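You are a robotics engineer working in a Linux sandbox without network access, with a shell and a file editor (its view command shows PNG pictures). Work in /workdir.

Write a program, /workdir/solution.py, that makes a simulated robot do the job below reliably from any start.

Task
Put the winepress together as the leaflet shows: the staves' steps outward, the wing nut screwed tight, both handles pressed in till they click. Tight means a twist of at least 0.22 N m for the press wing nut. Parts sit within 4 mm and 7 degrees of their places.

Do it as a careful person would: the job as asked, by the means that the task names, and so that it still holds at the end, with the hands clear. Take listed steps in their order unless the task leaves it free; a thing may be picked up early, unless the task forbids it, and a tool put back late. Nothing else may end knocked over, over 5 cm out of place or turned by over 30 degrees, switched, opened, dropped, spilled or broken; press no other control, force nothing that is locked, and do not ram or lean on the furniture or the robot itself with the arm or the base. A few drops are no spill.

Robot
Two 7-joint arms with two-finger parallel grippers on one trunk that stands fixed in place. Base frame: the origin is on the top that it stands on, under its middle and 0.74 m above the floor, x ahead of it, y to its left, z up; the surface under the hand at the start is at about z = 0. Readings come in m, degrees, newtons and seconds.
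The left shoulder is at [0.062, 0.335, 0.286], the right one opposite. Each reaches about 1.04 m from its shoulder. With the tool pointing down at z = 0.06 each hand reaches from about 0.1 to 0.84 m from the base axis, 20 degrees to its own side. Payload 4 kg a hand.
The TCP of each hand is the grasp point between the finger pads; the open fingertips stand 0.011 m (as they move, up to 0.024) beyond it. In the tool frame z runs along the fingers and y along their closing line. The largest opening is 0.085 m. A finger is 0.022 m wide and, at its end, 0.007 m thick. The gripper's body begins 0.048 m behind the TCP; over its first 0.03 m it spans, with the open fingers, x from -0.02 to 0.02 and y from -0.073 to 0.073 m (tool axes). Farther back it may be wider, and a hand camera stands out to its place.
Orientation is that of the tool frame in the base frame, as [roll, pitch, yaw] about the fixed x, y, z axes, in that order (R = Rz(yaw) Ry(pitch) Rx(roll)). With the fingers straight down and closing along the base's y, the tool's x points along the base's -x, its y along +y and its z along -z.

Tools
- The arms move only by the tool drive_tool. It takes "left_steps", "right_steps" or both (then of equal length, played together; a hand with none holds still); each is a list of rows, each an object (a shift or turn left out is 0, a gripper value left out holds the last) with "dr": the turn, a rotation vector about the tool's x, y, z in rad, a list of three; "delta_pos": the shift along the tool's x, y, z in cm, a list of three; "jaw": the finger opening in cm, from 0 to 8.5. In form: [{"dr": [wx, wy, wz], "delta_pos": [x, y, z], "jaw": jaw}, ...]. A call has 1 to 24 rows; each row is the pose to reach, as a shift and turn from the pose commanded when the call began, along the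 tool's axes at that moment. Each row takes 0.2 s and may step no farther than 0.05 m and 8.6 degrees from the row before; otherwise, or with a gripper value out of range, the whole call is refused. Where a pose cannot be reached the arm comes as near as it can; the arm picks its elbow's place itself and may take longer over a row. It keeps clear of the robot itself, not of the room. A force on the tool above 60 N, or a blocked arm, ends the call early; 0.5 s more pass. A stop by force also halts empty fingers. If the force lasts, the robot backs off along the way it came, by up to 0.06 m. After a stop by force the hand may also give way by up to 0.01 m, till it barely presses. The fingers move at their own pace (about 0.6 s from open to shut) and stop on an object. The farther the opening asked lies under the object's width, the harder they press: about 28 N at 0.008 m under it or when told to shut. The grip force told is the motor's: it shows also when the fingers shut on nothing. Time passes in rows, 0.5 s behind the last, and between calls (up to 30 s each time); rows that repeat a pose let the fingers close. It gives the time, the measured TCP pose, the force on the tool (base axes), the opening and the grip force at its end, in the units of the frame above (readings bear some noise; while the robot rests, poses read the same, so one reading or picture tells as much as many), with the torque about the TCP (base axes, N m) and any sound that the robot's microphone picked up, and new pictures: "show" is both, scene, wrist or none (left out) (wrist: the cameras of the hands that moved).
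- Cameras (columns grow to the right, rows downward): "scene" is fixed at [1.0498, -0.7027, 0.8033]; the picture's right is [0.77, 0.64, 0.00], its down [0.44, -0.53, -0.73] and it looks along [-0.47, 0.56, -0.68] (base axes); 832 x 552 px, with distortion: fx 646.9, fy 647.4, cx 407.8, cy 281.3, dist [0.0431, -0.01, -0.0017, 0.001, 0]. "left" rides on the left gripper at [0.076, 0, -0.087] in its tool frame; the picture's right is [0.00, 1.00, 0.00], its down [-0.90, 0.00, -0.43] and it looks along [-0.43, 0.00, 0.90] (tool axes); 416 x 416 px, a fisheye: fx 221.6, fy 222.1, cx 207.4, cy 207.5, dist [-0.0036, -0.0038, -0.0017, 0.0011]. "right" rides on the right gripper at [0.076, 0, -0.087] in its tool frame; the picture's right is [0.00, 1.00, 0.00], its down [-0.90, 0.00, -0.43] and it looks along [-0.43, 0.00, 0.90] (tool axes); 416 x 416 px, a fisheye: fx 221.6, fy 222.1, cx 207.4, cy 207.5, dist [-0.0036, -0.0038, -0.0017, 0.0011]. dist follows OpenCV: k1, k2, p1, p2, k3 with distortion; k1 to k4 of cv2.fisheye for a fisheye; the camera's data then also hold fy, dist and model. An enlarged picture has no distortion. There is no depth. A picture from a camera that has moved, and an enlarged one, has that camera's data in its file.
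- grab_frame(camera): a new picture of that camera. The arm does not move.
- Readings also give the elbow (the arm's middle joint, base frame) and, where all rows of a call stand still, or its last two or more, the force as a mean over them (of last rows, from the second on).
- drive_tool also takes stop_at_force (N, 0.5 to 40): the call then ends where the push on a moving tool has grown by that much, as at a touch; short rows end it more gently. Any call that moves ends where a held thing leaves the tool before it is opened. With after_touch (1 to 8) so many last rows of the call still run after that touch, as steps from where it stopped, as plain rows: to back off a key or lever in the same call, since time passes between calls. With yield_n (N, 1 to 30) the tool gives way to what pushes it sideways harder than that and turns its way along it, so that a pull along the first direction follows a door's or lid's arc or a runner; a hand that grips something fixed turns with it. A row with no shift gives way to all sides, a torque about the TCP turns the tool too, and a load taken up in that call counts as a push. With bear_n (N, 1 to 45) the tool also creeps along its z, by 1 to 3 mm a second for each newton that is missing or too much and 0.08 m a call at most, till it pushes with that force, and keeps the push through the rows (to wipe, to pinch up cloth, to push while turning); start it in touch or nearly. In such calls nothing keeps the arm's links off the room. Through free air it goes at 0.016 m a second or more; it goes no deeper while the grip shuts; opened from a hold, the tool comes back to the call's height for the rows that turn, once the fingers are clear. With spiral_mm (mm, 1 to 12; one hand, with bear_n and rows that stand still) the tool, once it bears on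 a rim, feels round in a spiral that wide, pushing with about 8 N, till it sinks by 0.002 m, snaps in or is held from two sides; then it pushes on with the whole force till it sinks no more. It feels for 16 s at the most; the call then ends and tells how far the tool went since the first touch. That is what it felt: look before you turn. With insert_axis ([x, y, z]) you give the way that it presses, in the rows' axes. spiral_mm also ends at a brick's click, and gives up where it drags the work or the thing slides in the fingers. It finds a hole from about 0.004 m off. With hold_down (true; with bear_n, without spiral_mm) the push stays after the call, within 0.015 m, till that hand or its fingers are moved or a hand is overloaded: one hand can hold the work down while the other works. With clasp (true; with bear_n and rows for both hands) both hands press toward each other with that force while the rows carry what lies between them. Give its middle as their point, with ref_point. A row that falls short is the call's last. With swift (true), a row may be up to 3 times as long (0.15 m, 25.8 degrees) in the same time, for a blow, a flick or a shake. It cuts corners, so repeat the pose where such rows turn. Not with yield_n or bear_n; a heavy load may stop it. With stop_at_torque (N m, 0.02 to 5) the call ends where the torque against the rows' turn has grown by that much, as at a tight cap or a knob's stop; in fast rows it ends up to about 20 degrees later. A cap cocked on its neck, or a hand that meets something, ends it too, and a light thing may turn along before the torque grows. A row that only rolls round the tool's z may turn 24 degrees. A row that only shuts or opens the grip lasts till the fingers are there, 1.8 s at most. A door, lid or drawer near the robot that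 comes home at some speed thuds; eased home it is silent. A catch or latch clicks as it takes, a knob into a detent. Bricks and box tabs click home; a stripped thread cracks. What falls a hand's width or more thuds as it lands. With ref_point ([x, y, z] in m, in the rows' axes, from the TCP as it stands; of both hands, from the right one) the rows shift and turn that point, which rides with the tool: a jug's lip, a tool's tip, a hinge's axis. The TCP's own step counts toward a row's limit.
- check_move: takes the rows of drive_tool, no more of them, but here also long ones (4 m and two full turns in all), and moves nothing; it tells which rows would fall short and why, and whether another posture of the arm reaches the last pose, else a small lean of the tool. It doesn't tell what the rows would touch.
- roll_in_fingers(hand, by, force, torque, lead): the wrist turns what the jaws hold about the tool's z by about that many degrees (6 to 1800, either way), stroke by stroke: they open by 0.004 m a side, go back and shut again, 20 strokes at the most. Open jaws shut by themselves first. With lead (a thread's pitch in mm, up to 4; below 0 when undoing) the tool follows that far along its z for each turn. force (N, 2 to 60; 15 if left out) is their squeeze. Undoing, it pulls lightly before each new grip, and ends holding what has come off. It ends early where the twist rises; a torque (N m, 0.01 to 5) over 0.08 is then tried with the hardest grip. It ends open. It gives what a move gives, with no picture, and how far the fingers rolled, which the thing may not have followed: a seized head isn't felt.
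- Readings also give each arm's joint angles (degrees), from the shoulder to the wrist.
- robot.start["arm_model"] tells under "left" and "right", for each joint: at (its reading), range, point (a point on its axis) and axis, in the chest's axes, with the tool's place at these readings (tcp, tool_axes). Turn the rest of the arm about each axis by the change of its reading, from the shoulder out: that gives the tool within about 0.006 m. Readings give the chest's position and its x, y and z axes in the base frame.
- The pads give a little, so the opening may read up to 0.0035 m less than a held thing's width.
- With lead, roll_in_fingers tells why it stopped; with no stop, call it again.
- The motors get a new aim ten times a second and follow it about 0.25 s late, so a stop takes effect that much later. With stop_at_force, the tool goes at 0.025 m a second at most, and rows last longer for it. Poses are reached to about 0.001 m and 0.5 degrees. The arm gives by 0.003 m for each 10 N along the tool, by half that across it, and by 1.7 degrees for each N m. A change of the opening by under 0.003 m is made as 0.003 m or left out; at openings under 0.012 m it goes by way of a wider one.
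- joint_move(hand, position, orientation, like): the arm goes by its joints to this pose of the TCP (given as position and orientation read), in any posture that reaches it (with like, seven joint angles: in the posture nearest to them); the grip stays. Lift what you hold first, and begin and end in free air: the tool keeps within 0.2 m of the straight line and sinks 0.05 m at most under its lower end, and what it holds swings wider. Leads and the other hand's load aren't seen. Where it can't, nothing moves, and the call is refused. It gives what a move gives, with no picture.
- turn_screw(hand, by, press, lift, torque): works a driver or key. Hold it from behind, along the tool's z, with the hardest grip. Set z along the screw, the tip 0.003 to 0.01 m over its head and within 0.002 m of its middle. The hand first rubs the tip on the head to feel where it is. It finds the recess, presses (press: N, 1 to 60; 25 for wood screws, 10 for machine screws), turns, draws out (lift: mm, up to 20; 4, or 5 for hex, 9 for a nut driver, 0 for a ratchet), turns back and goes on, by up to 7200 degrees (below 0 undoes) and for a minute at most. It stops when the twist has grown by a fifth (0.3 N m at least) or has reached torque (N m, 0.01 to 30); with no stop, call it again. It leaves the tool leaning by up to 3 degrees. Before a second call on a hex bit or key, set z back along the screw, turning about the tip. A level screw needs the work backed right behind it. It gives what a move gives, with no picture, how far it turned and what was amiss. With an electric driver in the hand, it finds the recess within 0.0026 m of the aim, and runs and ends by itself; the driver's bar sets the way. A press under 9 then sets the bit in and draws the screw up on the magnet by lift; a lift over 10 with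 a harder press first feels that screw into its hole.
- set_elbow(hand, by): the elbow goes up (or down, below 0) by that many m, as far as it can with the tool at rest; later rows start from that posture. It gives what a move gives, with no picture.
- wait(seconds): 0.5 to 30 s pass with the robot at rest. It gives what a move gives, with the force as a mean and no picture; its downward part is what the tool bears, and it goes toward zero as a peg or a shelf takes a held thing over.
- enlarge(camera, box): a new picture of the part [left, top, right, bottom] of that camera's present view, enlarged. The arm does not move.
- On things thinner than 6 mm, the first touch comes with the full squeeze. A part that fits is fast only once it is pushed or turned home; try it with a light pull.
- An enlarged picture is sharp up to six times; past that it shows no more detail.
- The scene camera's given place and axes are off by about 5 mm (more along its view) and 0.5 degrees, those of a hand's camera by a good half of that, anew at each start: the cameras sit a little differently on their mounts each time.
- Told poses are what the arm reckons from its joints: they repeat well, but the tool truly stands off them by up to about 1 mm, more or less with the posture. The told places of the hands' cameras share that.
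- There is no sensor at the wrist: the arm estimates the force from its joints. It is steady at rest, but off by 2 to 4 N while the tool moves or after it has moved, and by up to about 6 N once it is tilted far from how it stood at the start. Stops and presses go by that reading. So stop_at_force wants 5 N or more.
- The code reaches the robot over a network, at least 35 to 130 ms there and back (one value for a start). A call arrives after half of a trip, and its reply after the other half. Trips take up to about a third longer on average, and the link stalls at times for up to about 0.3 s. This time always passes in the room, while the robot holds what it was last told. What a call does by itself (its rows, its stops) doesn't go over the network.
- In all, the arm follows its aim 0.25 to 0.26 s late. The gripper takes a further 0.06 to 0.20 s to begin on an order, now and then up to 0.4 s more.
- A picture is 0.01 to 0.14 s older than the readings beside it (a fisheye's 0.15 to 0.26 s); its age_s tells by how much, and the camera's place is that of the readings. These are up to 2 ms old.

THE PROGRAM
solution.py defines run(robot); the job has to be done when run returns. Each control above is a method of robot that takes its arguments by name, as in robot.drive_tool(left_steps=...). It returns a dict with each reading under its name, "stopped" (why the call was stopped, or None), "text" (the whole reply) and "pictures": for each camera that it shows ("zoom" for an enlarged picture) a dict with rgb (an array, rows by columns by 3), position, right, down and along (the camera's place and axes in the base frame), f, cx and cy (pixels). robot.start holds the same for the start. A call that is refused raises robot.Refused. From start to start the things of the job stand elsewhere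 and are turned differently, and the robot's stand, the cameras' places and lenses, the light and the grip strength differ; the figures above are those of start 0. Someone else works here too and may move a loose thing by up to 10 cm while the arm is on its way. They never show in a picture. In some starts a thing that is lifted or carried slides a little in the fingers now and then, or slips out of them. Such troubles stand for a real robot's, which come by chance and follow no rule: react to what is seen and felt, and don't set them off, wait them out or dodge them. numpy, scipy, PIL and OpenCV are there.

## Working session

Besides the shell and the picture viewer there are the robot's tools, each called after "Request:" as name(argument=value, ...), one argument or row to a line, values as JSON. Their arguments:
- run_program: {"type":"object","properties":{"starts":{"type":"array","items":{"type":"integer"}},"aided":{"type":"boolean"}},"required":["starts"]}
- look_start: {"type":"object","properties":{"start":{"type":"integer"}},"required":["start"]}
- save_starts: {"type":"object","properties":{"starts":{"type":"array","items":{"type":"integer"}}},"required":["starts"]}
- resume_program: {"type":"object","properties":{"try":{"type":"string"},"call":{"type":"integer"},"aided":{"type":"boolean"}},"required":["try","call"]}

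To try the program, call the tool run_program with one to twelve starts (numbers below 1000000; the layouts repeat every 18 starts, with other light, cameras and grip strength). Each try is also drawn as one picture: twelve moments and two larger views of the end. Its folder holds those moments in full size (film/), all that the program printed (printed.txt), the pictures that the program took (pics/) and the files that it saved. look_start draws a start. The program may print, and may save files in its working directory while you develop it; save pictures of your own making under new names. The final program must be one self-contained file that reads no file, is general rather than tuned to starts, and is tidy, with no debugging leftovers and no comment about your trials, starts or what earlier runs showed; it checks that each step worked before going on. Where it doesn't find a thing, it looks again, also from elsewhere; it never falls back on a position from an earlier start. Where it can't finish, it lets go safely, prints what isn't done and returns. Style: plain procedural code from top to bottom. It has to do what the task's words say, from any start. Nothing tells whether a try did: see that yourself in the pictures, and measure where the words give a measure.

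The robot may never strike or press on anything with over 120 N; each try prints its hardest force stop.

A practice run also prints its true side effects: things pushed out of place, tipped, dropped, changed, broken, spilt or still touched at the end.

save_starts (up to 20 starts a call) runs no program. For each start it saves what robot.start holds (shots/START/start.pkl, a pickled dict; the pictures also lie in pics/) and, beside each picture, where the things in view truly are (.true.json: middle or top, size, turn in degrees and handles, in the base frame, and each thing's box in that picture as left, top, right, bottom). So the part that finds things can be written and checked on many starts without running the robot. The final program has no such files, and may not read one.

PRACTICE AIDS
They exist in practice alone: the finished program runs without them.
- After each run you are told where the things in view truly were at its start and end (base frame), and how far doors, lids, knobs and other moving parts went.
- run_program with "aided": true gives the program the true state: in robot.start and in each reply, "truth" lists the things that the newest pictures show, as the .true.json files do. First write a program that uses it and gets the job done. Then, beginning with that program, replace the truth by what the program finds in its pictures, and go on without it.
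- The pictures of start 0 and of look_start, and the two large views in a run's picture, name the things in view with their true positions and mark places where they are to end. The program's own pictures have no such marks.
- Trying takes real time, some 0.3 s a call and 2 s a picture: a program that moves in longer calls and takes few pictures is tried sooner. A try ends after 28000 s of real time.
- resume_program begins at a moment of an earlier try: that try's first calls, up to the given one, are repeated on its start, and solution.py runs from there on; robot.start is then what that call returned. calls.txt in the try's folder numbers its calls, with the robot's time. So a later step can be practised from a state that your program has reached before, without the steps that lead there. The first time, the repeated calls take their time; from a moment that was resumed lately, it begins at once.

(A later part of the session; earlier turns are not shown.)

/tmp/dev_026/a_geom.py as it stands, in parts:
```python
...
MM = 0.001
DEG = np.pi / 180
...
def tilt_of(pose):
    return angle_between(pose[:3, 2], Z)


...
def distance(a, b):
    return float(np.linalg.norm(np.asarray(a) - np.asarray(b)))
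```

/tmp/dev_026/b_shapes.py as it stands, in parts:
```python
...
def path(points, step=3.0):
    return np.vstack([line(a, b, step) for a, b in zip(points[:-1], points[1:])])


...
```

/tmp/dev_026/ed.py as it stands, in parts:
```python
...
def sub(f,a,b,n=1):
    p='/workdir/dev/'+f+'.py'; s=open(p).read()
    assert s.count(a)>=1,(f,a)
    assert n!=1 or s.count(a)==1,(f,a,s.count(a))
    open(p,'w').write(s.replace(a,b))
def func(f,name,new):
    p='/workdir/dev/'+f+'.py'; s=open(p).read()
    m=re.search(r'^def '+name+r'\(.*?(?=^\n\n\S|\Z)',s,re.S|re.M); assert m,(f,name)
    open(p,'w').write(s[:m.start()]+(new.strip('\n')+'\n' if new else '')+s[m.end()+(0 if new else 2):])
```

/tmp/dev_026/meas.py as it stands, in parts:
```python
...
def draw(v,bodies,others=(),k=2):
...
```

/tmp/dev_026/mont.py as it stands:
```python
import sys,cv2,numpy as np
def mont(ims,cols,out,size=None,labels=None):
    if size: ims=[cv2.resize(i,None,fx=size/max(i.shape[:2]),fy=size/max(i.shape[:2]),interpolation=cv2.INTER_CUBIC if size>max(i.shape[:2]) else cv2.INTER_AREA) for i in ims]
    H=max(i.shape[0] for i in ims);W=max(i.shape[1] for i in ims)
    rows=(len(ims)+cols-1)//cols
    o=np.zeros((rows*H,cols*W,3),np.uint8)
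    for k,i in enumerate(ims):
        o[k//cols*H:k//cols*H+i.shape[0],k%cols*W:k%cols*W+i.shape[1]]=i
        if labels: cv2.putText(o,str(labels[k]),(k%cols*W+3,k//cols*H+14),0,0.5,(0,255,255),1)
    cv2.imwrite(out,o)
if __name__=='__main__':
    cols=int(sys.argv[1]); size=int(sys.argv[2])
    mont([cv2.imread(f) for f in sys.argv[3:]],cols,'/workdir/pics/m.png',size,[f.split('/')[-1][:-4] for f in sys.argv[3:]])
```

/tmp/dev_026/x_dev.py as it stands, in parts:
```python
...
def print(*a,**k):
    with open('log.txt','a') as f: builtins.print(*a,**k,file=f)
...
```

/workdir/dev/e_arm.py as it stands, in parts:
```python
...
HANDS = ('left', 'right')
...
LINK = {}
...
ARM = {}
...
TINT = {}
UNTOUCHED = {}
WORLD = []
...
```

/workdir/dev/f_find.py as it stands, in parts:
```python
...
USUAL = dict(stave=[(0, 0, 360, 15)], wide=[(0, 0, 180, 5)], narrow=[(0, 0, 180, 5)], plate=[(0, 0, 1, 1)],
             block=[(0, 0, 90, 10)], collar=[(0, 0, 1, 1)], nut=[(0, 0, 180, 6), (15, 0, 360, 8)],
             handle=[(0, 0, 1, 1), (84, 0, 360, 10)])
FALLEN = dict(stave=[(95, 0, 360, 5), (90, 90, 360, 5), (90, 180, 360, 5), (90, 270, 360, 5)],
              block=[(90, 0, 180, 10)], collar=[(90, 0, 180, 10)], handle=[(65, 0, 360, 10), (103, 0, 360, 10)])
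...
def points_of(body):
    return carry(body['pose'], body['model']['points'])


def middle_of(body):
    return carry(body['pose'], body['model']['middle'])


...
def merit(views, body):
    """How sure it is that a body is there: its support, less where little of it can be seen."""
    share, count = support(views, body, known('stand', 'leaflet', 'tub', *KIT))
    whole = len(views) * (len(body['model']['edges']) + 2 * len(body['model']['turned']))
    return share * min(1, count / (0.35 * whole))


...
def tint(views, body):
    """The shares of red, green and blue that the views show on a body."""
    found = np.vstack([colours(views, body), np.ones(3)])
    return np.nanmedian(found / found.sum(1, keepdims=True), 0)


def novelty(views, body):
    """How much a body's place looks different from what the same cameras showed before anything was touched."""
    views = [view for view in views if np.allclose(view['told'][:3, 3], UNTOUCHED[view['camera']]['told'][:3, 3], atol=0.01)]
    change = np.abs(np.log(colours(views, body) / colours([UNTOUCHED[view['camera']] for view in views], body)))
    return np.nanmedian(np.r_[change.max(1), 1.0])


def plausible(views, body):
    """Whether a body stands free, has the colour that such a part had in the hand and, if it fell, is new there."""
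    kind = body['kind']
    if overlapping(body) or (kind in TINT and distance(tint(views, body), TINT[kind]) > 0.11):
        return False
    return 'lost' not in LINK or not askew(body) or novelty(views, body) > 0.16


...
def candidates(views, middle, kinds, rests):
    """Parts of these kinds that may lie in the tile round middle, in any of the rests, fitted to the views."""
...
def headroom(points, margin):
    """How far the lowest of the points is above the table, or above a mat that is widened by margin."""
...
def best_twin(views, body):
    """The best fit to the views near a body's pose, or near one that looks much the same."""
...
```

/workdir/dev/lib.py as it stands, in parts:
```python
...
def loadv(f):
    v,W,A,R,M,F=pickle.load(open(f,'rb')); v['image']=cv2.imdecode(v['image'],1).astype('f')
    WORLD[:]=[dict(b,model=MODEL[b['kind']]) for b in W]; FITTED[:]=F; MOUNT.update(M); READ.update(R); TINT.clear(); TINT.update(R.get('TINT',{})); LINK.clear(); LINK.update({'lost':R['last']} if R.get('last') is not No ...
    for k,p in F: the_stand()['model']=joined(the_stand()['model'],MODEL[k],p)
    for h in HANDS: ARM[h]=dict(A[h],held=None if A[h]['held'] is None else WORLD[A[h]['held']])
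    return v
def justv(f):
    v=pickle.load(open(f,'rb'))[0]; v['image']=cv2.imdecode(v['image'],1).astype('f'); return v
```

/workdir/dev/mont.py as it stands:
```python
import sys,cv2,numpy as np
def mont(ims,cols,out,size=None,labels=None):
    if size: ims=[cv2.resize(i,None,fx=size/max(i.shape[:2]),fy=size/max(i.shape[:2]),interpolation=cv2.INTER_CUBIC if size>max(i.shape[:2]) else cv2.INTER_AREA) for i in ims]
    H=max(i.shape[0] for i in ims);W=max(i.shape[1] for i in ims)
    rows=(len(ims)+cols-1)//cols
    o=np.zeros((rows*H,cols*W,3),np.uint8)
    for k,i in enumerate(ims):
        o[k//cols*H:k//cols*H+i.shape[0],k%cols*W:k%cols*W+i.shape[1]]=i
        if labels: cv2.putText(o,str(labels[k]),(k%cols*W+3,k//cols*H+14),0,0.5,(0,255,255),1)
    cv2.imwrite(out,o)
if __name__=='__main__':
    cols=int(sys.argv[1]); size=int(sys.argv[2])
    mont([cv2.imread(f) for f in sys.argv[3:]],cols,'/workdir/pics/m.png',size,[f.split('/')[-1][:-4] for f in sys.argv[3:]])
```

```bash
cd /workdir; cat > /tmp/e6.py <<'E'
exec(open('/workdir/dev/ed.py').read())
func('f_find','askew','''def slant_of(body):
    """How far a part leans from the nearest of its usual ways to rest."""
    return min(abs(tilt_of(body['pose']) - rest[0] * DEG) for rest in USUAL[body['kind']])


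def askew(body):
    """Whether a part lies in none of its usual ways, or on top of something."""
    return slant_of(body) > 8 * DEG or headroom(points_of(body), -2 * MM) > 6 * MM
''')
sub('f_find',"return 'lost' not in LINK or not askew(body) or novelty(views, body) > 0.16","return 'lost' not in LINK or slant_of(body) < 20 * DEG or novelty(views, body) > 0.16")
E
cat dev/ed.py; python3 /tmp/e6.py; grep -n -A6 "def slant_of" dev/f_find.py; for k in 1 6 8 9; do echo "-- $k"; grep -h "^DROP" runs/027_start$k/log.txt | cut -c1-110; done; ls runs/027_start1 | grep -v "^d[0-9]" | head -60; du -sh runs/027*
```

```text
import re
def sub(f,a,b,n=1):
    p='/workdir/dev/'+f+'.py'; s=open(p).read()
    assert s.count(a)>=1,(f,a)
    assert n!=1 or s.count(a)==1,(f,a,s.count(a))
    open(p,'w').write(s.replace(a,b))
def func(f,name,new):
    p='/workdir/dev/'+f+'.py'; s=open(p).read()
    m=re.search(r'^def '+name+r'\(.*?(?=^\n\n\S|\Z)',s,re.S|re.M); assert m,(f,name)
    open(p,'w').write(s[:m.start()]+(new.strip('\n')+'\n' if new else '')+s[m.end()+(0 if new else 2):])
181:def slant_of(body):
182-    """How far a part leans from the nearest of its usual ways to rest."""
183-    return min(abs(tilt_of(body['pose']) - rest[0] * DEG) for rest in USUAL[body['kind']])
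184-
185-
186-def askew(body):
187-    """Whether a part lies in none of its usual ways, or on top of something."""
-- 1
DROP 0 stave [110s #59 306r] [ 589.31 -101.77  122.71] low 73 r 122
DROP 1 stave [213s #121 602r] [ 588.13 -102.05  203.14] low 153 r 122
DROP 2 stave [326s #184 903r] [604.99 -85.78  91.88] low 42 r 123
DROP 3 stave [439s #246 1189r] [ 604.17 -114.81   90.  ] low 40 r 142
DROP 4 stave [552s #309 1502r] [ 569.3  -106.39   89.99] low 40 r 113
DROP 5 stave [663s #371 1812r] [ 583.25 -199.45   90.82] low 41 r 203
DROP 6 stave [1387s #662 3685r] [ 514.69 -151.74  212.2 ] low 195 r 141
DROP 10 wide [3193s #1367 8862r] [602.    99.22 198.26] low 191 r 145
DROP 11 narrow [3292s #1438 9116r] [444.26 178.77  46.36] low 39 r 201
DROP 12 plate [3520s #1582 9658r] [ 486.52 -243.9    76.9 ] low 54 r 233
-- 6
DROP 0 stave [106s #59 297r] [604.82 -37.71 121.34] low 71 r 53
DROP 1 stave [204s #120 581r] [ 608.89 -123.84  204.17] low 154 r 113
DROP 2 stave [313s #184 871r] [ 609.28 -123.42  204.21] low 154 r 113
DROP 3 stave [424s #248 1154r] [ 632.86 -111.12  211.2 ] low 161 r 117
DROP 4 stave [531s #312 1453r] [ 625.88 -129.94   91.44] low 41 r 128
DROP 5 stave [638s #374 1767r] [ 624.02 -222.21   92.42] low 42 r 209
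DROP 6 stave [743s #439 2038r] [ 641.96 -295.41   91.53] low 41 r 285
DROP 7 stave [960s #561 2628r] [503.72 185.76  62.89] low 51 r 217
DROP 10 wide [2042s #1018 5556r] [642.87 130.83 167.02] low 160 r 179
DROP 11 narrow [2139s #1084 5804r] [514.23 150.9   62.75] low 56 r 181
DROP 12 plate [2244s #1155 6066r] [ 514.55 -206.89   78.8 ] low 56 r 186
DROP 13 block [2325s #1221 6263r] [ 510.35 -206.71  157.61] low 145 r 187
DROP 14 block [2411s #1289 6483r] [ 506.66 -211.47  165.75] low 144 r 192
-- 8
DROP 0 stave [112s #59 315r] [ 576.54 -302.37  182.98] low 133 r 303
DROP 1 stave [222s #122 628r] [595.59 -83.   120.69] low 71 r 90
DROP 2 stave [346s #188 956r] [ 615.86 -106.71  122.56] low 72 r 118
DROP 3 stave [460s #252 1238r] [ 624.02 -117.38   91.44] low 41 r 133
DROP 4 stave [572s #314 1546r] [ 615.21 -221.5    92.67] low 42 r 228
DROP 5 stave [702s #382 1898r] [ 508.1  -317.45   59.23] low 48 r 323
DROP 6 stave [1496s #708 4007r] [507.19 220.71 161.7 ] low 145 r 228
DROP 7 stave [2149s #948 5653r] [511.4  166.5  121.82] low 100 r 174
DROP 8 stave [3127s #1303 8176r] [453.7   63.8   88.07] low 51 r 128
DROP 10 wide [3895s #1630 9924r] [598.83 126.48 152.36] low 145 r 130
DROP 11 narrow [3994s #1694 10169r] [397.89 320.62  48.47] low 41 r 360
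DROP 12 plate [4195s #1869 10711r] [ 463.76 -281.85   77.91] low 55 r 300
-- 9
DROP 0 stave [106s #59 295r] [ 598.65 -306.43  179.28] low 129 r 251
DROP 1 stave [208s #121 585r] [ 596.58 -145.35  117.42] low 67 r 105
DROP 2 stave [324s #186 897r] [ 624.11 -142.8    90.69] low 41 r 123
DROP 3 stave [744s #382 2017r] [ 610.84 -162.82  209.42] low 159 r 128
DROP 4 stave [848s #444 2312r] [ 602.02 -225.05   89.13] low 39 r 176
DROP 5 stave [1646s #742 4647r] [543.92  56.58  91.62] low 42 r 123
DROP 6 stave [2002s #900 5514r] [605.39 151.81  77.74] low 70 r 230
DROP 7 stave [2953s #1298 7850r] [628.97 -16.42 166.21] low 150 r 113
DROP 10 wide [4859s #1874 13537r] [610.36  92.32 167.28] low 160 r 178
DROP 11 narrow [5362s #2151 14714r] [503.38 284.64  92.45] low 85 r 351
DROP 12 plate [5564s #2293 15226r] [ 499.54 -259.07   77.08] low 54 r 195
calls.txt
drop00.jpg
drop01.jpg
drop02.jpg
drop03.jpg
drop04.jpg
drop05.jpg
drop06.jpg
drop10.jpg
drop11.jpg
drop12.jpg
film
film.png
final.jpg
log.txt
pics
printed.txt
solution.py
state0.pkl
state1.pkl
state10.pkl
state11.pkl
state12.pkl
state2.pkl
state3.pkl
state4.pkl
state5.pkl
state6.pkl
state7.pkl
state8.pkl
state9.pkl
v0029_0_survey_left.pkl
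v0030_0_survey_right.pkl
v0031_0_survey_scene.pkl
v0032_0_tile_views_left.pkl
v0033_0_tile_views_scene.pkl
v0034_0_tile_views_left.pkl
v0035_0_tile_views_scene.pkl
v0036_0_tile_views_left.pkl
v0037_0_tile_views_scene.pkl
v0038_0_tile_views_left.pkl
v0039_0_tile_views_scene.pkl
v0040_0_tile_views_right.pkl
v0041_0_tile_views_scene.pkl
v0042_0_tile_views_right.pkl
v0043_0_tile_views_scene.pkl
v0044_0_tile_views_right.pkl
v0045_0_tile_views_scene.pkl
v0046_0_tile_views_right.pkl
v0047_0_tile_views_scene.pkl
v0050_0_sight_right.pkl
v0056_0_watch_right.pkl
v0057_0_watch_scene.pkl
v0063_0_find_press_left.pkl
v0064_0_find_press_right.pkl
v0065_0_find_press_scene.pkl
v0066_0_tile_views_right.pkl
v0067_0_tile_views_scene.pkl
v0068_0_survey_left.pkl
v0069_0_survey_right.pkl
703M	runs/027_start1
565M	runs/027_start6
754M	runs/027_start8
1.1G	runs/027_start9
```

```bash
cd /workdir; cat > /tmp/q2.py <<'E'
exec(open('/workdir/dev/lib.py').read())
import glob,re
out=[]
for k in map(int,sys.argv[2:]):
    d=f'/workdir/runs/027_start{k}/'
    UNTOUCHED.clear()
    for f in sorted(glob.glob(d+'v*_0_survey_*'))[:3]:
        v=justv(f); UNTOUCHED[v['camera']]=v
    tv=sorted(glob.glob(d+'v*tile_views*'))
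    tint0={}
    for f in sorted(glob.glob(d+'v*_watch_*')):
        pass
    for l in open(d+'log.txt'):
        m=re.match(r'DROP (\d+) (\w+) \[\d+s #(\d+)',l)
        if not m: continue
        kind=m[2]; c=int(m[3]); fs=[f for f in tv if int(os.path.basename(f)[1:5])>c][:2]
        wf=[f for f in sorted(glob.glob(d+'v*_watch_*')) if int(os.path.basename(f)[1:5])<c][-2:]
        if kind not in tint0:
            wv=[justv(wf[0]),loadv(wf[1])]; b=[ARM[h]['held'] for h in HANDS if ARM[h]['held']][0]; tint0[kind]=tint(wv,b)
        views=[justv(fs[0]),loadv(fs[1])]; TINT.update(tint0)
        mid=np.array([float(x) for x in l.split('] [')[1].split(']')[0].split()])/1000; LINK['lost']=mid; mid=mid*(1,1,0)
        t0=time.time()
        found=candidates(views,mid,{kind:1},[USUAL,FALLEN]); t1=time.time()-t0
        for b in found: b['merit']=merit(views,b)+b['score']
        found.sort(key=lambda b:-b['merit'])
        print(k,m[1],kind,f'{t1:.0f}s',' '.join(f"({middle_of(b)[0]*1000:.0f},{middle_of(b)[1]*1000:.0f},{middle_of(b)[2]*1000:.0f};t{tilt_of(b['pose'])/DEG:.0f}|{b['merit']:.2f} n{novelty(views,b):.2f})" for b in found[:4]),flush=True)
        ims=[cv2.resize(draw(v,found[:1],WORLD),(330,330)) for v in views]; im=np.hstack(ims)
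        cv2.putText(im,f"{k}/{m[1]} {found[0]['merit']:.2f}" if found else f'{k}/{m[1]} none',(5,20),0,.7,(0,255,0),2); cv2.imwrite(f'/tmp/q2_{k}_{int(m[1]):02d}.jpg',im)
E
rm -f /tmp/q2_*; (OMP_NUM_THREADS=1 timeout 560 python3 /tmp/q2.py a 1 8 > /tmp/q2a.txt 2>&1 &) ; OMP_NUM_THREADS=1 timeout 560 python3 /tmp/q2.py b 6 9 > /tmp/q2b.txt 2>&1; sleep 10; cat /tmp/q2a.txt /tmp/q2b.txt
```

```text
1 0 stave 5s (589,-103,52;t1|1.08 n0.65) (567,-158,25;t92|0.76 n0.18) (596,-114,61;t1|0.67 n0.31) (571,-106,50;t1|0.66 n0.17)
1 1 stave 5s (519,-161,15;t93|1.01 n0.41) (516,-153,17;t90|0.90 n0.38) (505,-136,14;t93|0.83 n0.37) (534,-189,18;t84|0.74 n0.50)
1 2 stave 5s (579,-125,10;t95|0.90 n0.23) (580,-123,10;t90|0.89 n0.24) (579,-127,7;t89|0.84 n0.29) (580,-118,6;t98|0.82 n0.24)
1 3 stave 4s (612,-203,26;t93|1.18 n0.85) (612,-203,29;t88|1.17 n0.83) (629,-191,31;t84|0.79 n0.79)
1 4 stave 4s (611,-201,30;t88|0.81 n0.79) (611,-201,28;t91|0.78 n0.78) (600,-154,59;t98|0.67 n0.20) (599,-154,68;t86|0.59 n0.18)
1 5 stave 4s (605,-183,24;t95|1.10 n0.58) (605,-184,29;t90|1.06 n0.58) (597,-235,29;t89|0.96 n0.57)
1 6 stave 4s (614,-185,30;t90|1.08 n0.54) (614,-184,26;t98|1.02 n0.51) (597,-236,24;t86|0.95 n0.65) (596,-236,32;t91|0.85 n0.58)
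1 10 wide 2s (602,111,14;t2|0.82 n0.82)
1 11 narrow 1s 
1 12 plate 0s 
8 0 stave 4s 
8 1 stave 4s (625,11,111;t2|0.68 n0.53) (559,-98,96;t3|0.66 n0.54) (563,-60,9;t92|0.54 n0.26)
8 2 stave 5s (651,-83,9;t94|1.01 n0.32) (652,-82,12;t90|0.89 n0.39) (666,-92,23;t97|0.68 n0.24) (637,-12,104;t1|0.66 n0.68)
8 3 stave 4s (635,-150,32;t92|0.97 n0.33) (631,-147,29;t89|0.69 n0.26) (632,-168,29;t90|0.65 n0.22) (622,-151,15;t90|0.62 n0.37)
8 4 stave 4s (554,-264,34;t90|1.07 n0.58) (635,-150,32;t92|0.96 n0.32) (551,-264,32;t91|0.83 n0.65) (631,-148,30;t89|0.73 n0.25)
8 5 stave 4s (518,-395,16;t94|1.22 n0.55) (554,-264,33;t91|1.20 n0.59) (518,-396,19;t90|1.11 n0.56) (514,-373,18;t94|0.89 n0.47)
8 6 stave 4s (521,224,22;t92|1.08 n0.47) (510,243,14;t90|0.89 n0.54)
8 7 stave 4s (519,201,16;t94|1.29 n0.50) (520,199,19;t92|1.14 n0.50) (537,163,22;t95|0.90 n0.50) (536,164,16;t91|0.81 n0.57)
8 8 stave 5s (472,127,17;t90|0.82 n0.43) (481,133,16;t96|0.68 n0.44) (473,138,58;t90|0.61 n0.42)
8 10 wide 2s (615,199,15;t0|1.03 n0.58) (622,187,24;t1|0.73 n0.41)
8 11 narrow 2s (397,335,16;t0|1.08 n0.47)
Traceback (most recent call last):
  File "/tmp/q2.py", line 20, in <module>
    views=[justv(fs[0]),loadv(fs[1])]; TINT.update(tint0)
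                 ~~^^^
IndexError: list index out of range
6 0 stave 5s (609,-124,52;t1|1.06 n0.29) (603,-137,52;t3|0.73 n0.36) (622,-108,107;t2|0.60 n0.16)
6 1 stave 5s (609,-124,52;t1|1.14 n0.32) (604,-137,55;t2|0.71 n0.32) (567,-159,30;t89|0.66 n0.22) (559,-158,20;t91|0.63 n0.23)
6 2 stave 5s (674,-115,8;t90|0.77 n0.33) (674,-115,7;t90|0.76 n0.19) (608,-153,13;t85|0.67 n0.23) (652,-120,10;t84|0.66 n0.33)
6 3 stave 5s (640,-73,13;t90|0.87 n0.42) (544,-162,28;t89|0.70 n0.17) (674,-126,8;t89|0.67 n0.74) (681,-135,26;t94|0.58 n0.66)
6 4 stave 5s (573,-218,26;t92|1.05 n0.55) (572,-219,25;t95|0.92 n0.55) (642,-76,12;t91|0.73 n0.64) (550,-187,21;t95|0.70 n0.49)
6 5 stave 4s (647,-274,62;t0|1.16 n0.54) (675,-126,11;t86|0.75 n0.33) (650,-124,14;t81|0.65 n0.35)
6 6 stave 4s (736,-388,15;t89|0.68 n0.25) (736,-393,15;t90|0.67 n0.24) (735,-372,15;t89|0.64 n0.24)
6 7 stave 4s (508,241,11;t86|0.68 n0.46)
6 10 wide 2s (640,136,15;t0|1.03 n0.75)
6 11 narrow 2s (500,207,21;t5|1.07 n0.74)
6 12 plate 0s (493,-307,32;t0|1.29 n0.63)
6 13 block 1s (507,-212,31;t90|1.13 n0.47) (580,-292,66;t7|0.68 n0.24) (587,-303,75;t90|0.63 n0.25)
6 14 block 1s 
9 0 stave 4s (498,-382,18;t95|0.87 n0.47) (505,-407,64;t95|0.73 n0.36) (494,-378,21;t91|0.72 n0.49) (506,-408,66;t90|0.64 n0.36)
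9 1 stave 4s (562,-235,20;t90|0.92 n0.63) (579,-229,18;t92|0.75 n0.50) (541,-241,17;t101|0.74 n0.58) (561,-238,25;t90|0.70 n0.52)
9 2 stave 4s (595,-89,107;t1|0.67 n0.44) (694,-236,54;t89|0.62 n0.17)
9 3 stave 5s (629,-148,13;t89|0.93 n0.76) (561,-236,23;t97|0.85 n0.50) (560,-237,24;t96|0.82 n0.49) (635,-167,32;t91|0.76 n1.07)
9 4 stave 4s (634,-167,30;t88|0.67 n1.16) (654,-213,17;t93|0.66 n0.61) (638,-163,14;t86|0.59 n1.13)
9 5 stave 5s (521,83,16;t94|0.91 n0.46) (520,84,18;t91|0.89 n0.50) (546,-33,103;t2|0.67 n1.22) (500,84,56;t95|0.61 n0.32)
9 6 stave 4s (614,154,17;t86|0.82 n0.81) (612,139,18;t90|0.70 n0.56) (615,171,16;t88|0.65 n0.48) (614,178,16;t95|0.62 n0.52)
9 7 stave 4s (640,-30,10;t87|0.88 n0.18)
9 10 wide 2s (603,99,24;t3|0.67 n0.76)
9 11 narrow 2s (504,287,15;t0|1.14 n0.70)
9 12 plate 0s 
```

```bash
cd /workdir; python3 - <<'E'
import cv2,glob,numpy as np
for n,ks in (('a',(1,6)),('b',(8,9))):
    fs=sum([sorted(glob.glob(f'/tmp/q2_{k}_0*.jpg')) for k in ks],[])
    ims=[cv2.imread(f) for f in fs]
    while len(ims)%3: ims.append(ims[0]*0)
    cv2.imwrite(f'pics/m{n}.png',np.vstack([np.hstack(ims[i:i+3]) for i in range(0,len(ims),3)]))
E
```

```text
(no output)
```

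View /workdir/pics/ma.png

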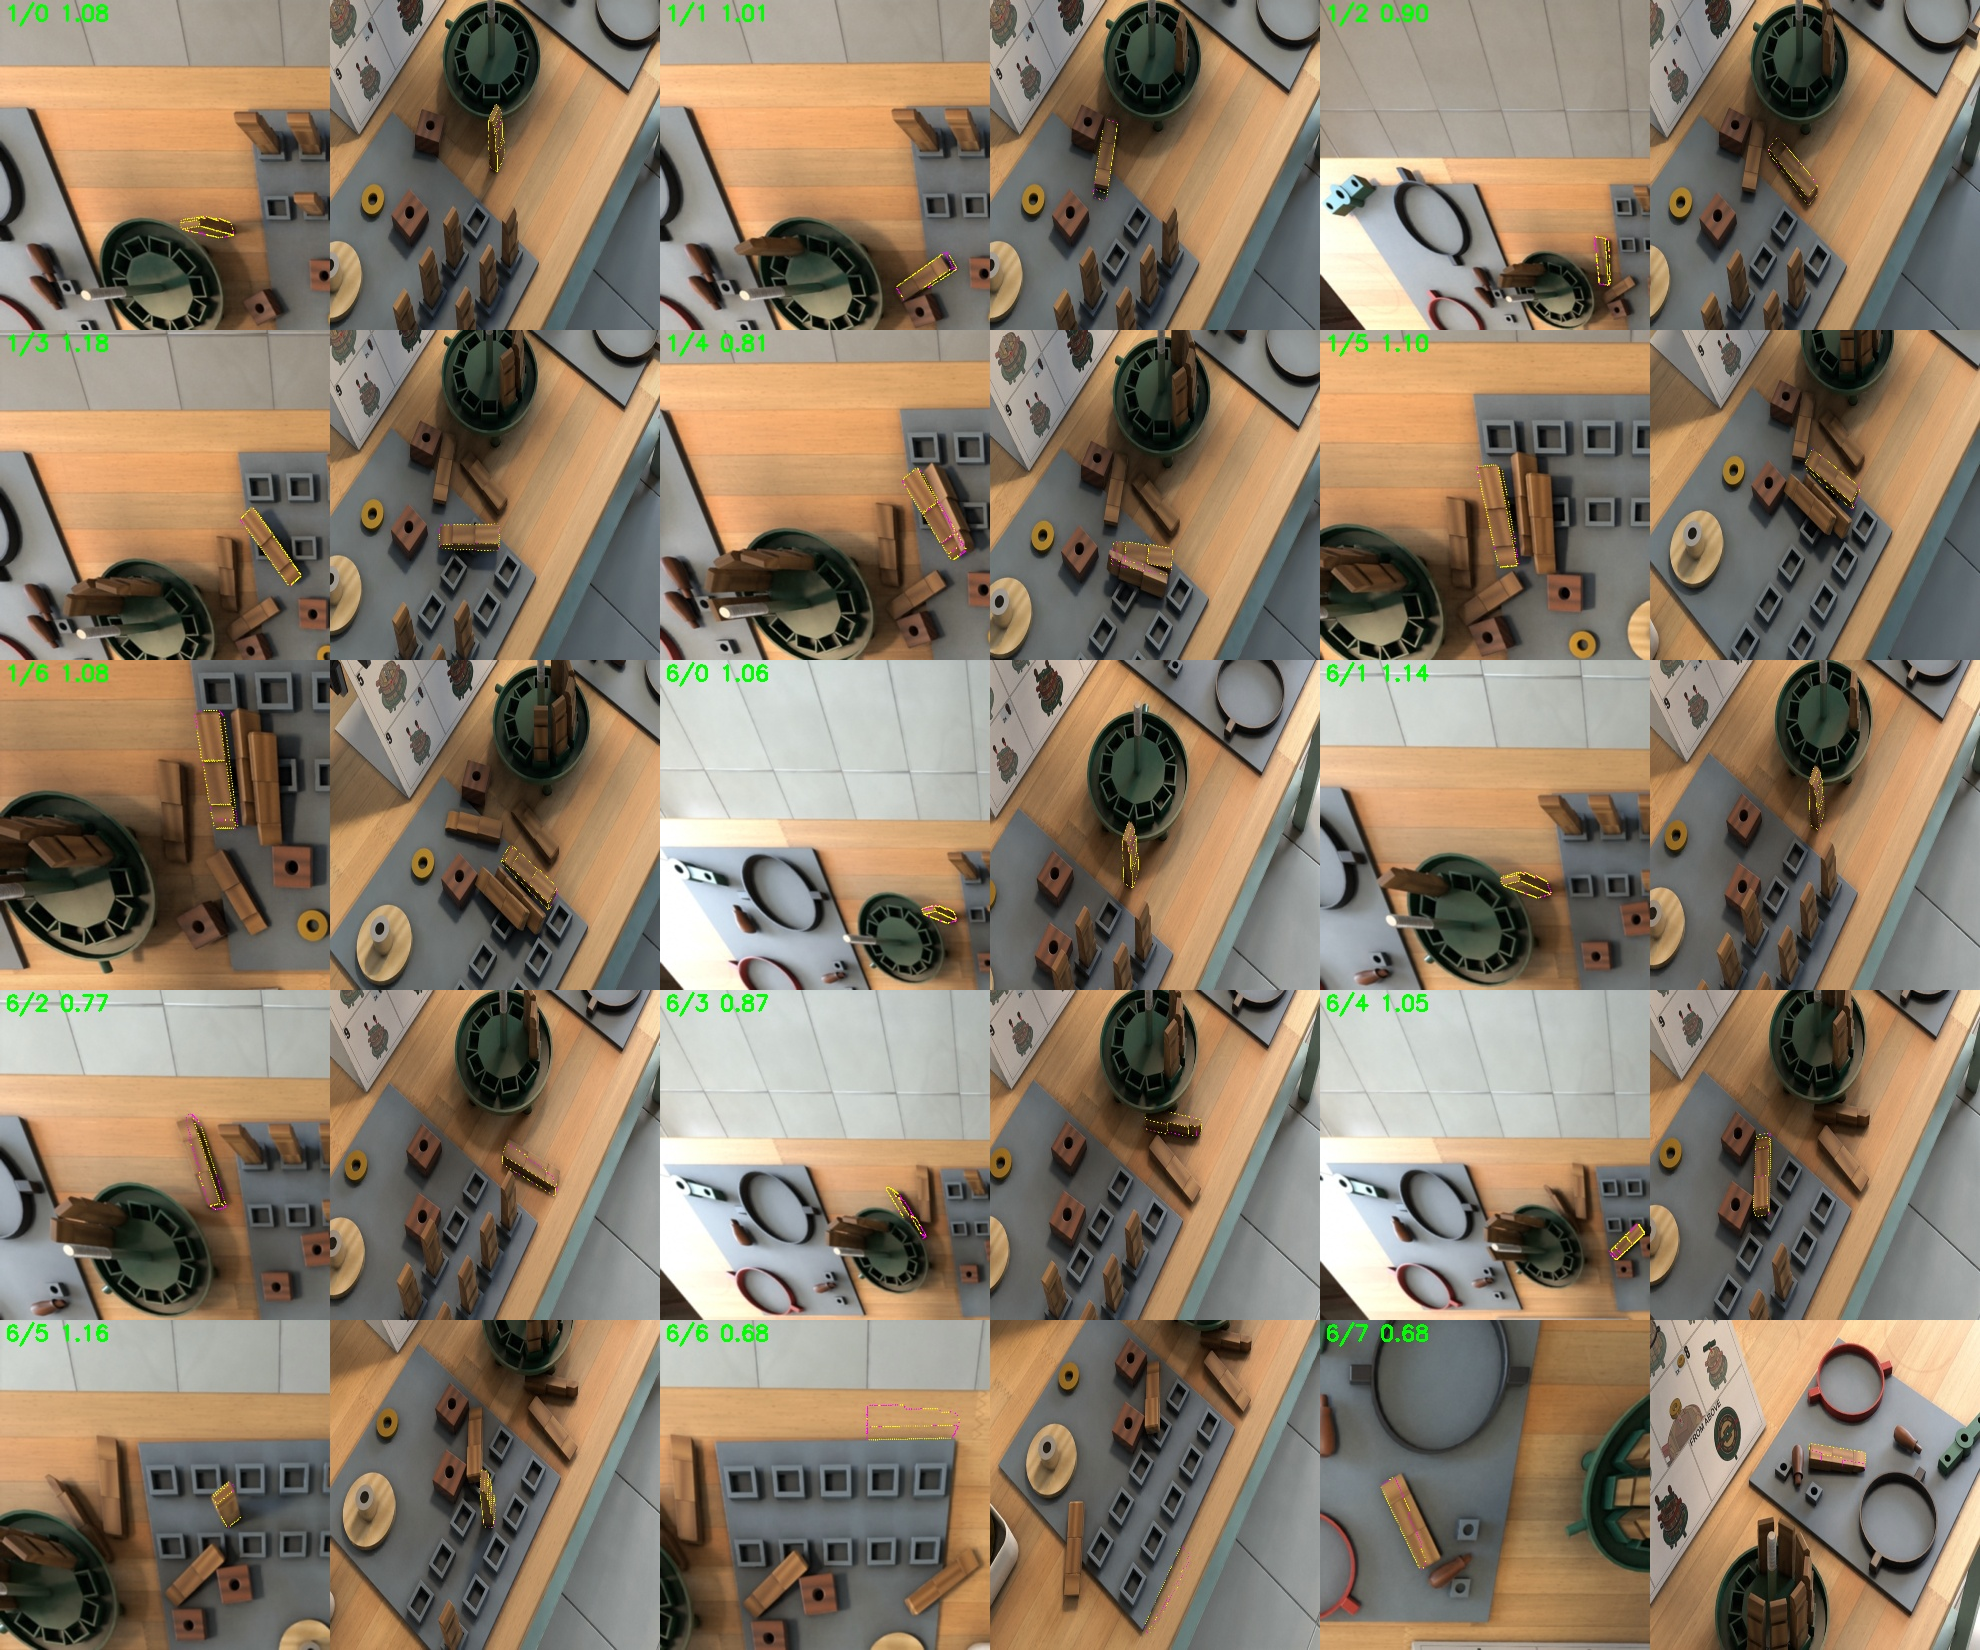

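```bash
cd /workdir; python3 - <<'E'
s=open('/tmp/q2.py').read()
s=s.replace("        views=[justv(fs[0])","        if len(fs)<2: continue\n        views=[justv(fs[0])")
s=s.replace("        print(k,m[1],kind,","""        t0=time.time(); top=[]
        for b in found:
            if len(top)<3 and all(distance(middle_of(b),middle_of(o))>.02 for o in top): top.append(b)
        found=[dict(best_twin(views,b),was=b['merit']-b['score']) for b in top]; t1=time.time()-t0
        found.sort(key=lambda b:-b['merit']-b['score'])
        print(k,m[1],kind,""").replace("|{b['merit']:.2f} n{novelty(views,b):.2f})","|{b['was']:.2f}>{b['merit']:.2f} s{b['score']:.2f} n{novelty(views,b):.2f})")
open('/tmp/q3.py','w').write(s)
E
rm -f /tmp/q2_*; (OMP_NUM_THREADS=1 timeout 560 python3 /tmp/q3.py a 1 8 > /tmp/q2a.txt 2>&1 &) ; OMP_NUM_THREADS=1 timeout 560 python3 /tmp/q3.py b 6 9 > /tmp/q2b.txt 2>&1; sleep 15; cat /tmp/q2a.txt /tmp/q2b.txt;  python3 - <<'E'
import cv2,glob,numpy as np
for n,ks in (('a',(1,6)),('b',(8,9))):
    fs=sum([sorted(glob.glob(f'/tmp/q2_{k}_0*.jpg')) for k in ks],[])
    ims=[cv2.imread(f) for f in fs]
    while len(ims)%3: ims.append(ims[0]*0)
    cv2.imwrite(f'/workdir/pics/m{n}.png',np.vstack([np.hstack(ims[i:i+3]) for i in range(0,len(ims),3)]))
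E
```

```text
1 0 stave 19s (589,-103,52;t1|0.89>0.89 s0.18 n0.65) (550,-152,9;t103|0.61>0.56 s0.15 n0.18)
1 1 stave 28s (515,-156,14;t84|0.80>0.90 s0.21 n0.37) (515,-156,14;t84|0.68>0.89 s0.16 n0.37) (520,-165,14;t89|0.58>0.79 s0.16 n0.38)
1 2 stave 19s (581,-124,8;t81|0.78>0.78 s0.13 n0.24) (586,-155,17;t93|0.65>0.69 s0.12 n0.21)
1 3 stave 19s (612,-203,29;t88|0.89>0.90 s0.29 n0.82) (612,-203,29;t89|0.63>0.91 s0.16 n0.83)
1 4 stave 20s (611,-201,29;t88|0.67>0.67 s0.15 n0.79) (600,-154,59;t98|0.54>0.54 s0.14 n0.20)
1 5 stave 19s (597,-234,30;t99|0.77>0.91 s0.19 n0.53) (605,-183,24;t95|0.89>0.89 s0.21 n0.58)
1 6 stave 30s (614,-185,30;t90|0.87>0.87 s0.22 n0.53) (598,-235,27;t84|0.77>0.81 s0.19 n0.62) (597,-236,33;t78|0.59>0.74 s0.16 n0.64)
1 10 wide 3s (602,109,14;t6|0.65>0.82 s0.17 n0.96)
1 11 narrow 0s 
1 12 plate 0s 
8 0 stave 0s 
8 1 stave 27s (625,11,111;t2|0.56>0.56 s0.12 n0.51) (560,-98,87;t3|0.54>0.55 s0.12 n0.35) (566,-56,5;t86|0.43>0.45 s0.11 n0.20)
8 2 stave 30s (651,-83,9;t94|0.82>0.82 s0.19 n0.32) (666,-92,23;t97|0.55>0.55 s0.14 n0.23) (637,-11,104;t1|0.54>0.51 s0.12 n0.64)
8 3 stave 20s (635,-151,32;t92|0.83>0.83 s0.14 n0.33) (600,-155,19;t90|0.49>0.50 s0.13 n0.31)
8 4 stave 32s (554,-264,34;t91|0.80>0.79 s0.28 n0.58) (635,-150,32;t92|0.81>0.81 s0.15 n0.32) (647,-176,69;t88|0.56>0.59 s0.15 n0.18)
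8 5 stave 31s (518,-395,16;t94|0.92>0.92 s0.30 n0.55) (554,-264,33;t91|0.94>0.93 s0.26 n0.59) (518,-395,16;t94|0.70>0.91 s0.19 n0.55)
8 6 stave 19s (521,224,21;t96|0.79>0.89 s0.29 n0.47) (518,229,18;t84|0.68>0.90 s0.21 n0.36)
8 7 stave 18s (519,201,16;t94|0.96>0.96 s0.33 n0.50) (537,163,22;t94|0.70>0.71 s0.20 n0.50)
8 8 stave 18s (472,127,17;t90|0.66>0.66 s0.16 n0.43) (474,139,51;t97|0.48>0.62 s0.13 n0.34)
8 10 wide 3s (615,199,15;t0|0.75>0.75 s0.28 n0.58)
8 11 narrow 3s (397,335,16;t0|0.74>0.74 s0.34 n0.47)
6 0 stave 19s (609,-124,52;t1|0.85>0.85 s0.21 n0.30) (622,-108,108;t2|0.47>0.47 s0.13 n0.16)
6 1 stave 28s (609,-124,52;t1|0.88>0.89 s0.25 n0.32) (508,-156,7;t94|0.50>0.59 s0.12 n0.24) (561,-156,19;t96|0.54>0.57 s0.12 n0.22)
6 2 stave 29s (672,-112,8;t86|0.63>0.78 s0.15 n0.12) (672,-112,8;t86|0.53>0.78 s0.12 n0.12) (611,-150,-3;t100|0.54>0.57 s0.13 n0.21)
6 3 stave 28s (640,-73,15;t91|0.74>0.77 s0.13 n0.36) (674,-120,8;t93|0.54>0.76 s0.13 n0.15) (547,-157,14;t98|0.59>0.60 s0.11 n0.18)
6 4 stave 28s (576,-221,25;t105|0.84>0.96 s0.21 n0.58) (641,-75,12;t91|0.61>0.73 s0.11 n0.61) (565,-206,22;t101|0.56>0.70 s0.14 n0.52)
6 5 stave 30s (647,-274,63;t1|0.93>0.91 s0.23 n0.51) (674,-120,8;t93|0.59>0.74 s0.17 n0.17) (674,-120,8;t86|0.52>0.72 s0.14 n0.13)
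6 6 stave 9s (736,-388,15;t90|0.53>0.54 s0.14 n0.25)
6 7 stave 8s (511,236,16;t95|0.49>0.90 s0.20 n0.52)
6 10 wide 3s (640,136,15;t0|0.79>0.79 s0.24 n0.75)
6 11 narrow 3s (500,207,21;t5|0.85>0.84 s0.23 n0.74)
6 12 plate 1s (493,-307,32;t0|0.92>0.92 s0.38 n0.62)
6 13 block 2s (507,-213,31;t95|0.82>0.83 s0.31 n0.47) (580,-292,67;t7|0.54>0.53 s0.14 n0.23)
6 14 block 0s 
9 0 stave 18s (482,-370,16;t86|0.70>0.89 s0.17 n0.48) (511,-412,66;t97|0.58>0.56 s0.15 n0.36)
9 1 stave 16s (562,-236,23;t97|0.75>0.75 s0.17 n0.48) (563,-235,21;t101|0.60>0.70 s0.14 n0.51)
9 2 stave 20s (597,-90,101;t170|0.52>0.56 s0.14 n0.45) (694,-238,51;t94|0.50>0.55 s0.12 n0.23)
9 3 stave 31s (629,-148,13;t89|0.73>0.73 s0.20 n0.77) (562,-236,20;t75|0.69>0.70 s0.17 n0.59) (635,-167,32;t92|0.59>0.58 s0.17 n1.07)
9 4 stave 23s (653,-214,14;t104|0.50>0.79 s0.16 n0.61) (622,-168,19;t89|0.51>0.56 s0.16 n1.01)
9 5 stave 25s (521,83,16;t94|0.72>0.72 s0.19 n0.46) (544,-19,117;t178|0.52>0.66 s0.15 n0.29) (494,97,50;t74|0.45>0.48 s0.16 n0.19)
9 6 stave 18s (610,154,23;t106|0.48>0.96 s0.14 n0.53) (614,147,14;t91|0.66>0.70 s0.16 n0.53)
9 7 stave 9s (640,-30,10;t87|0.75>0.75 s0.13 n0.18)
9 10 wide 3s (606,94,20;t10|0.51>0.77 s0.16 n1.03)
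9 11 narrow 3s (504,287,15;t0|0.82>0.82 s0.32 n0.70)
9 12 plate 0s 
```

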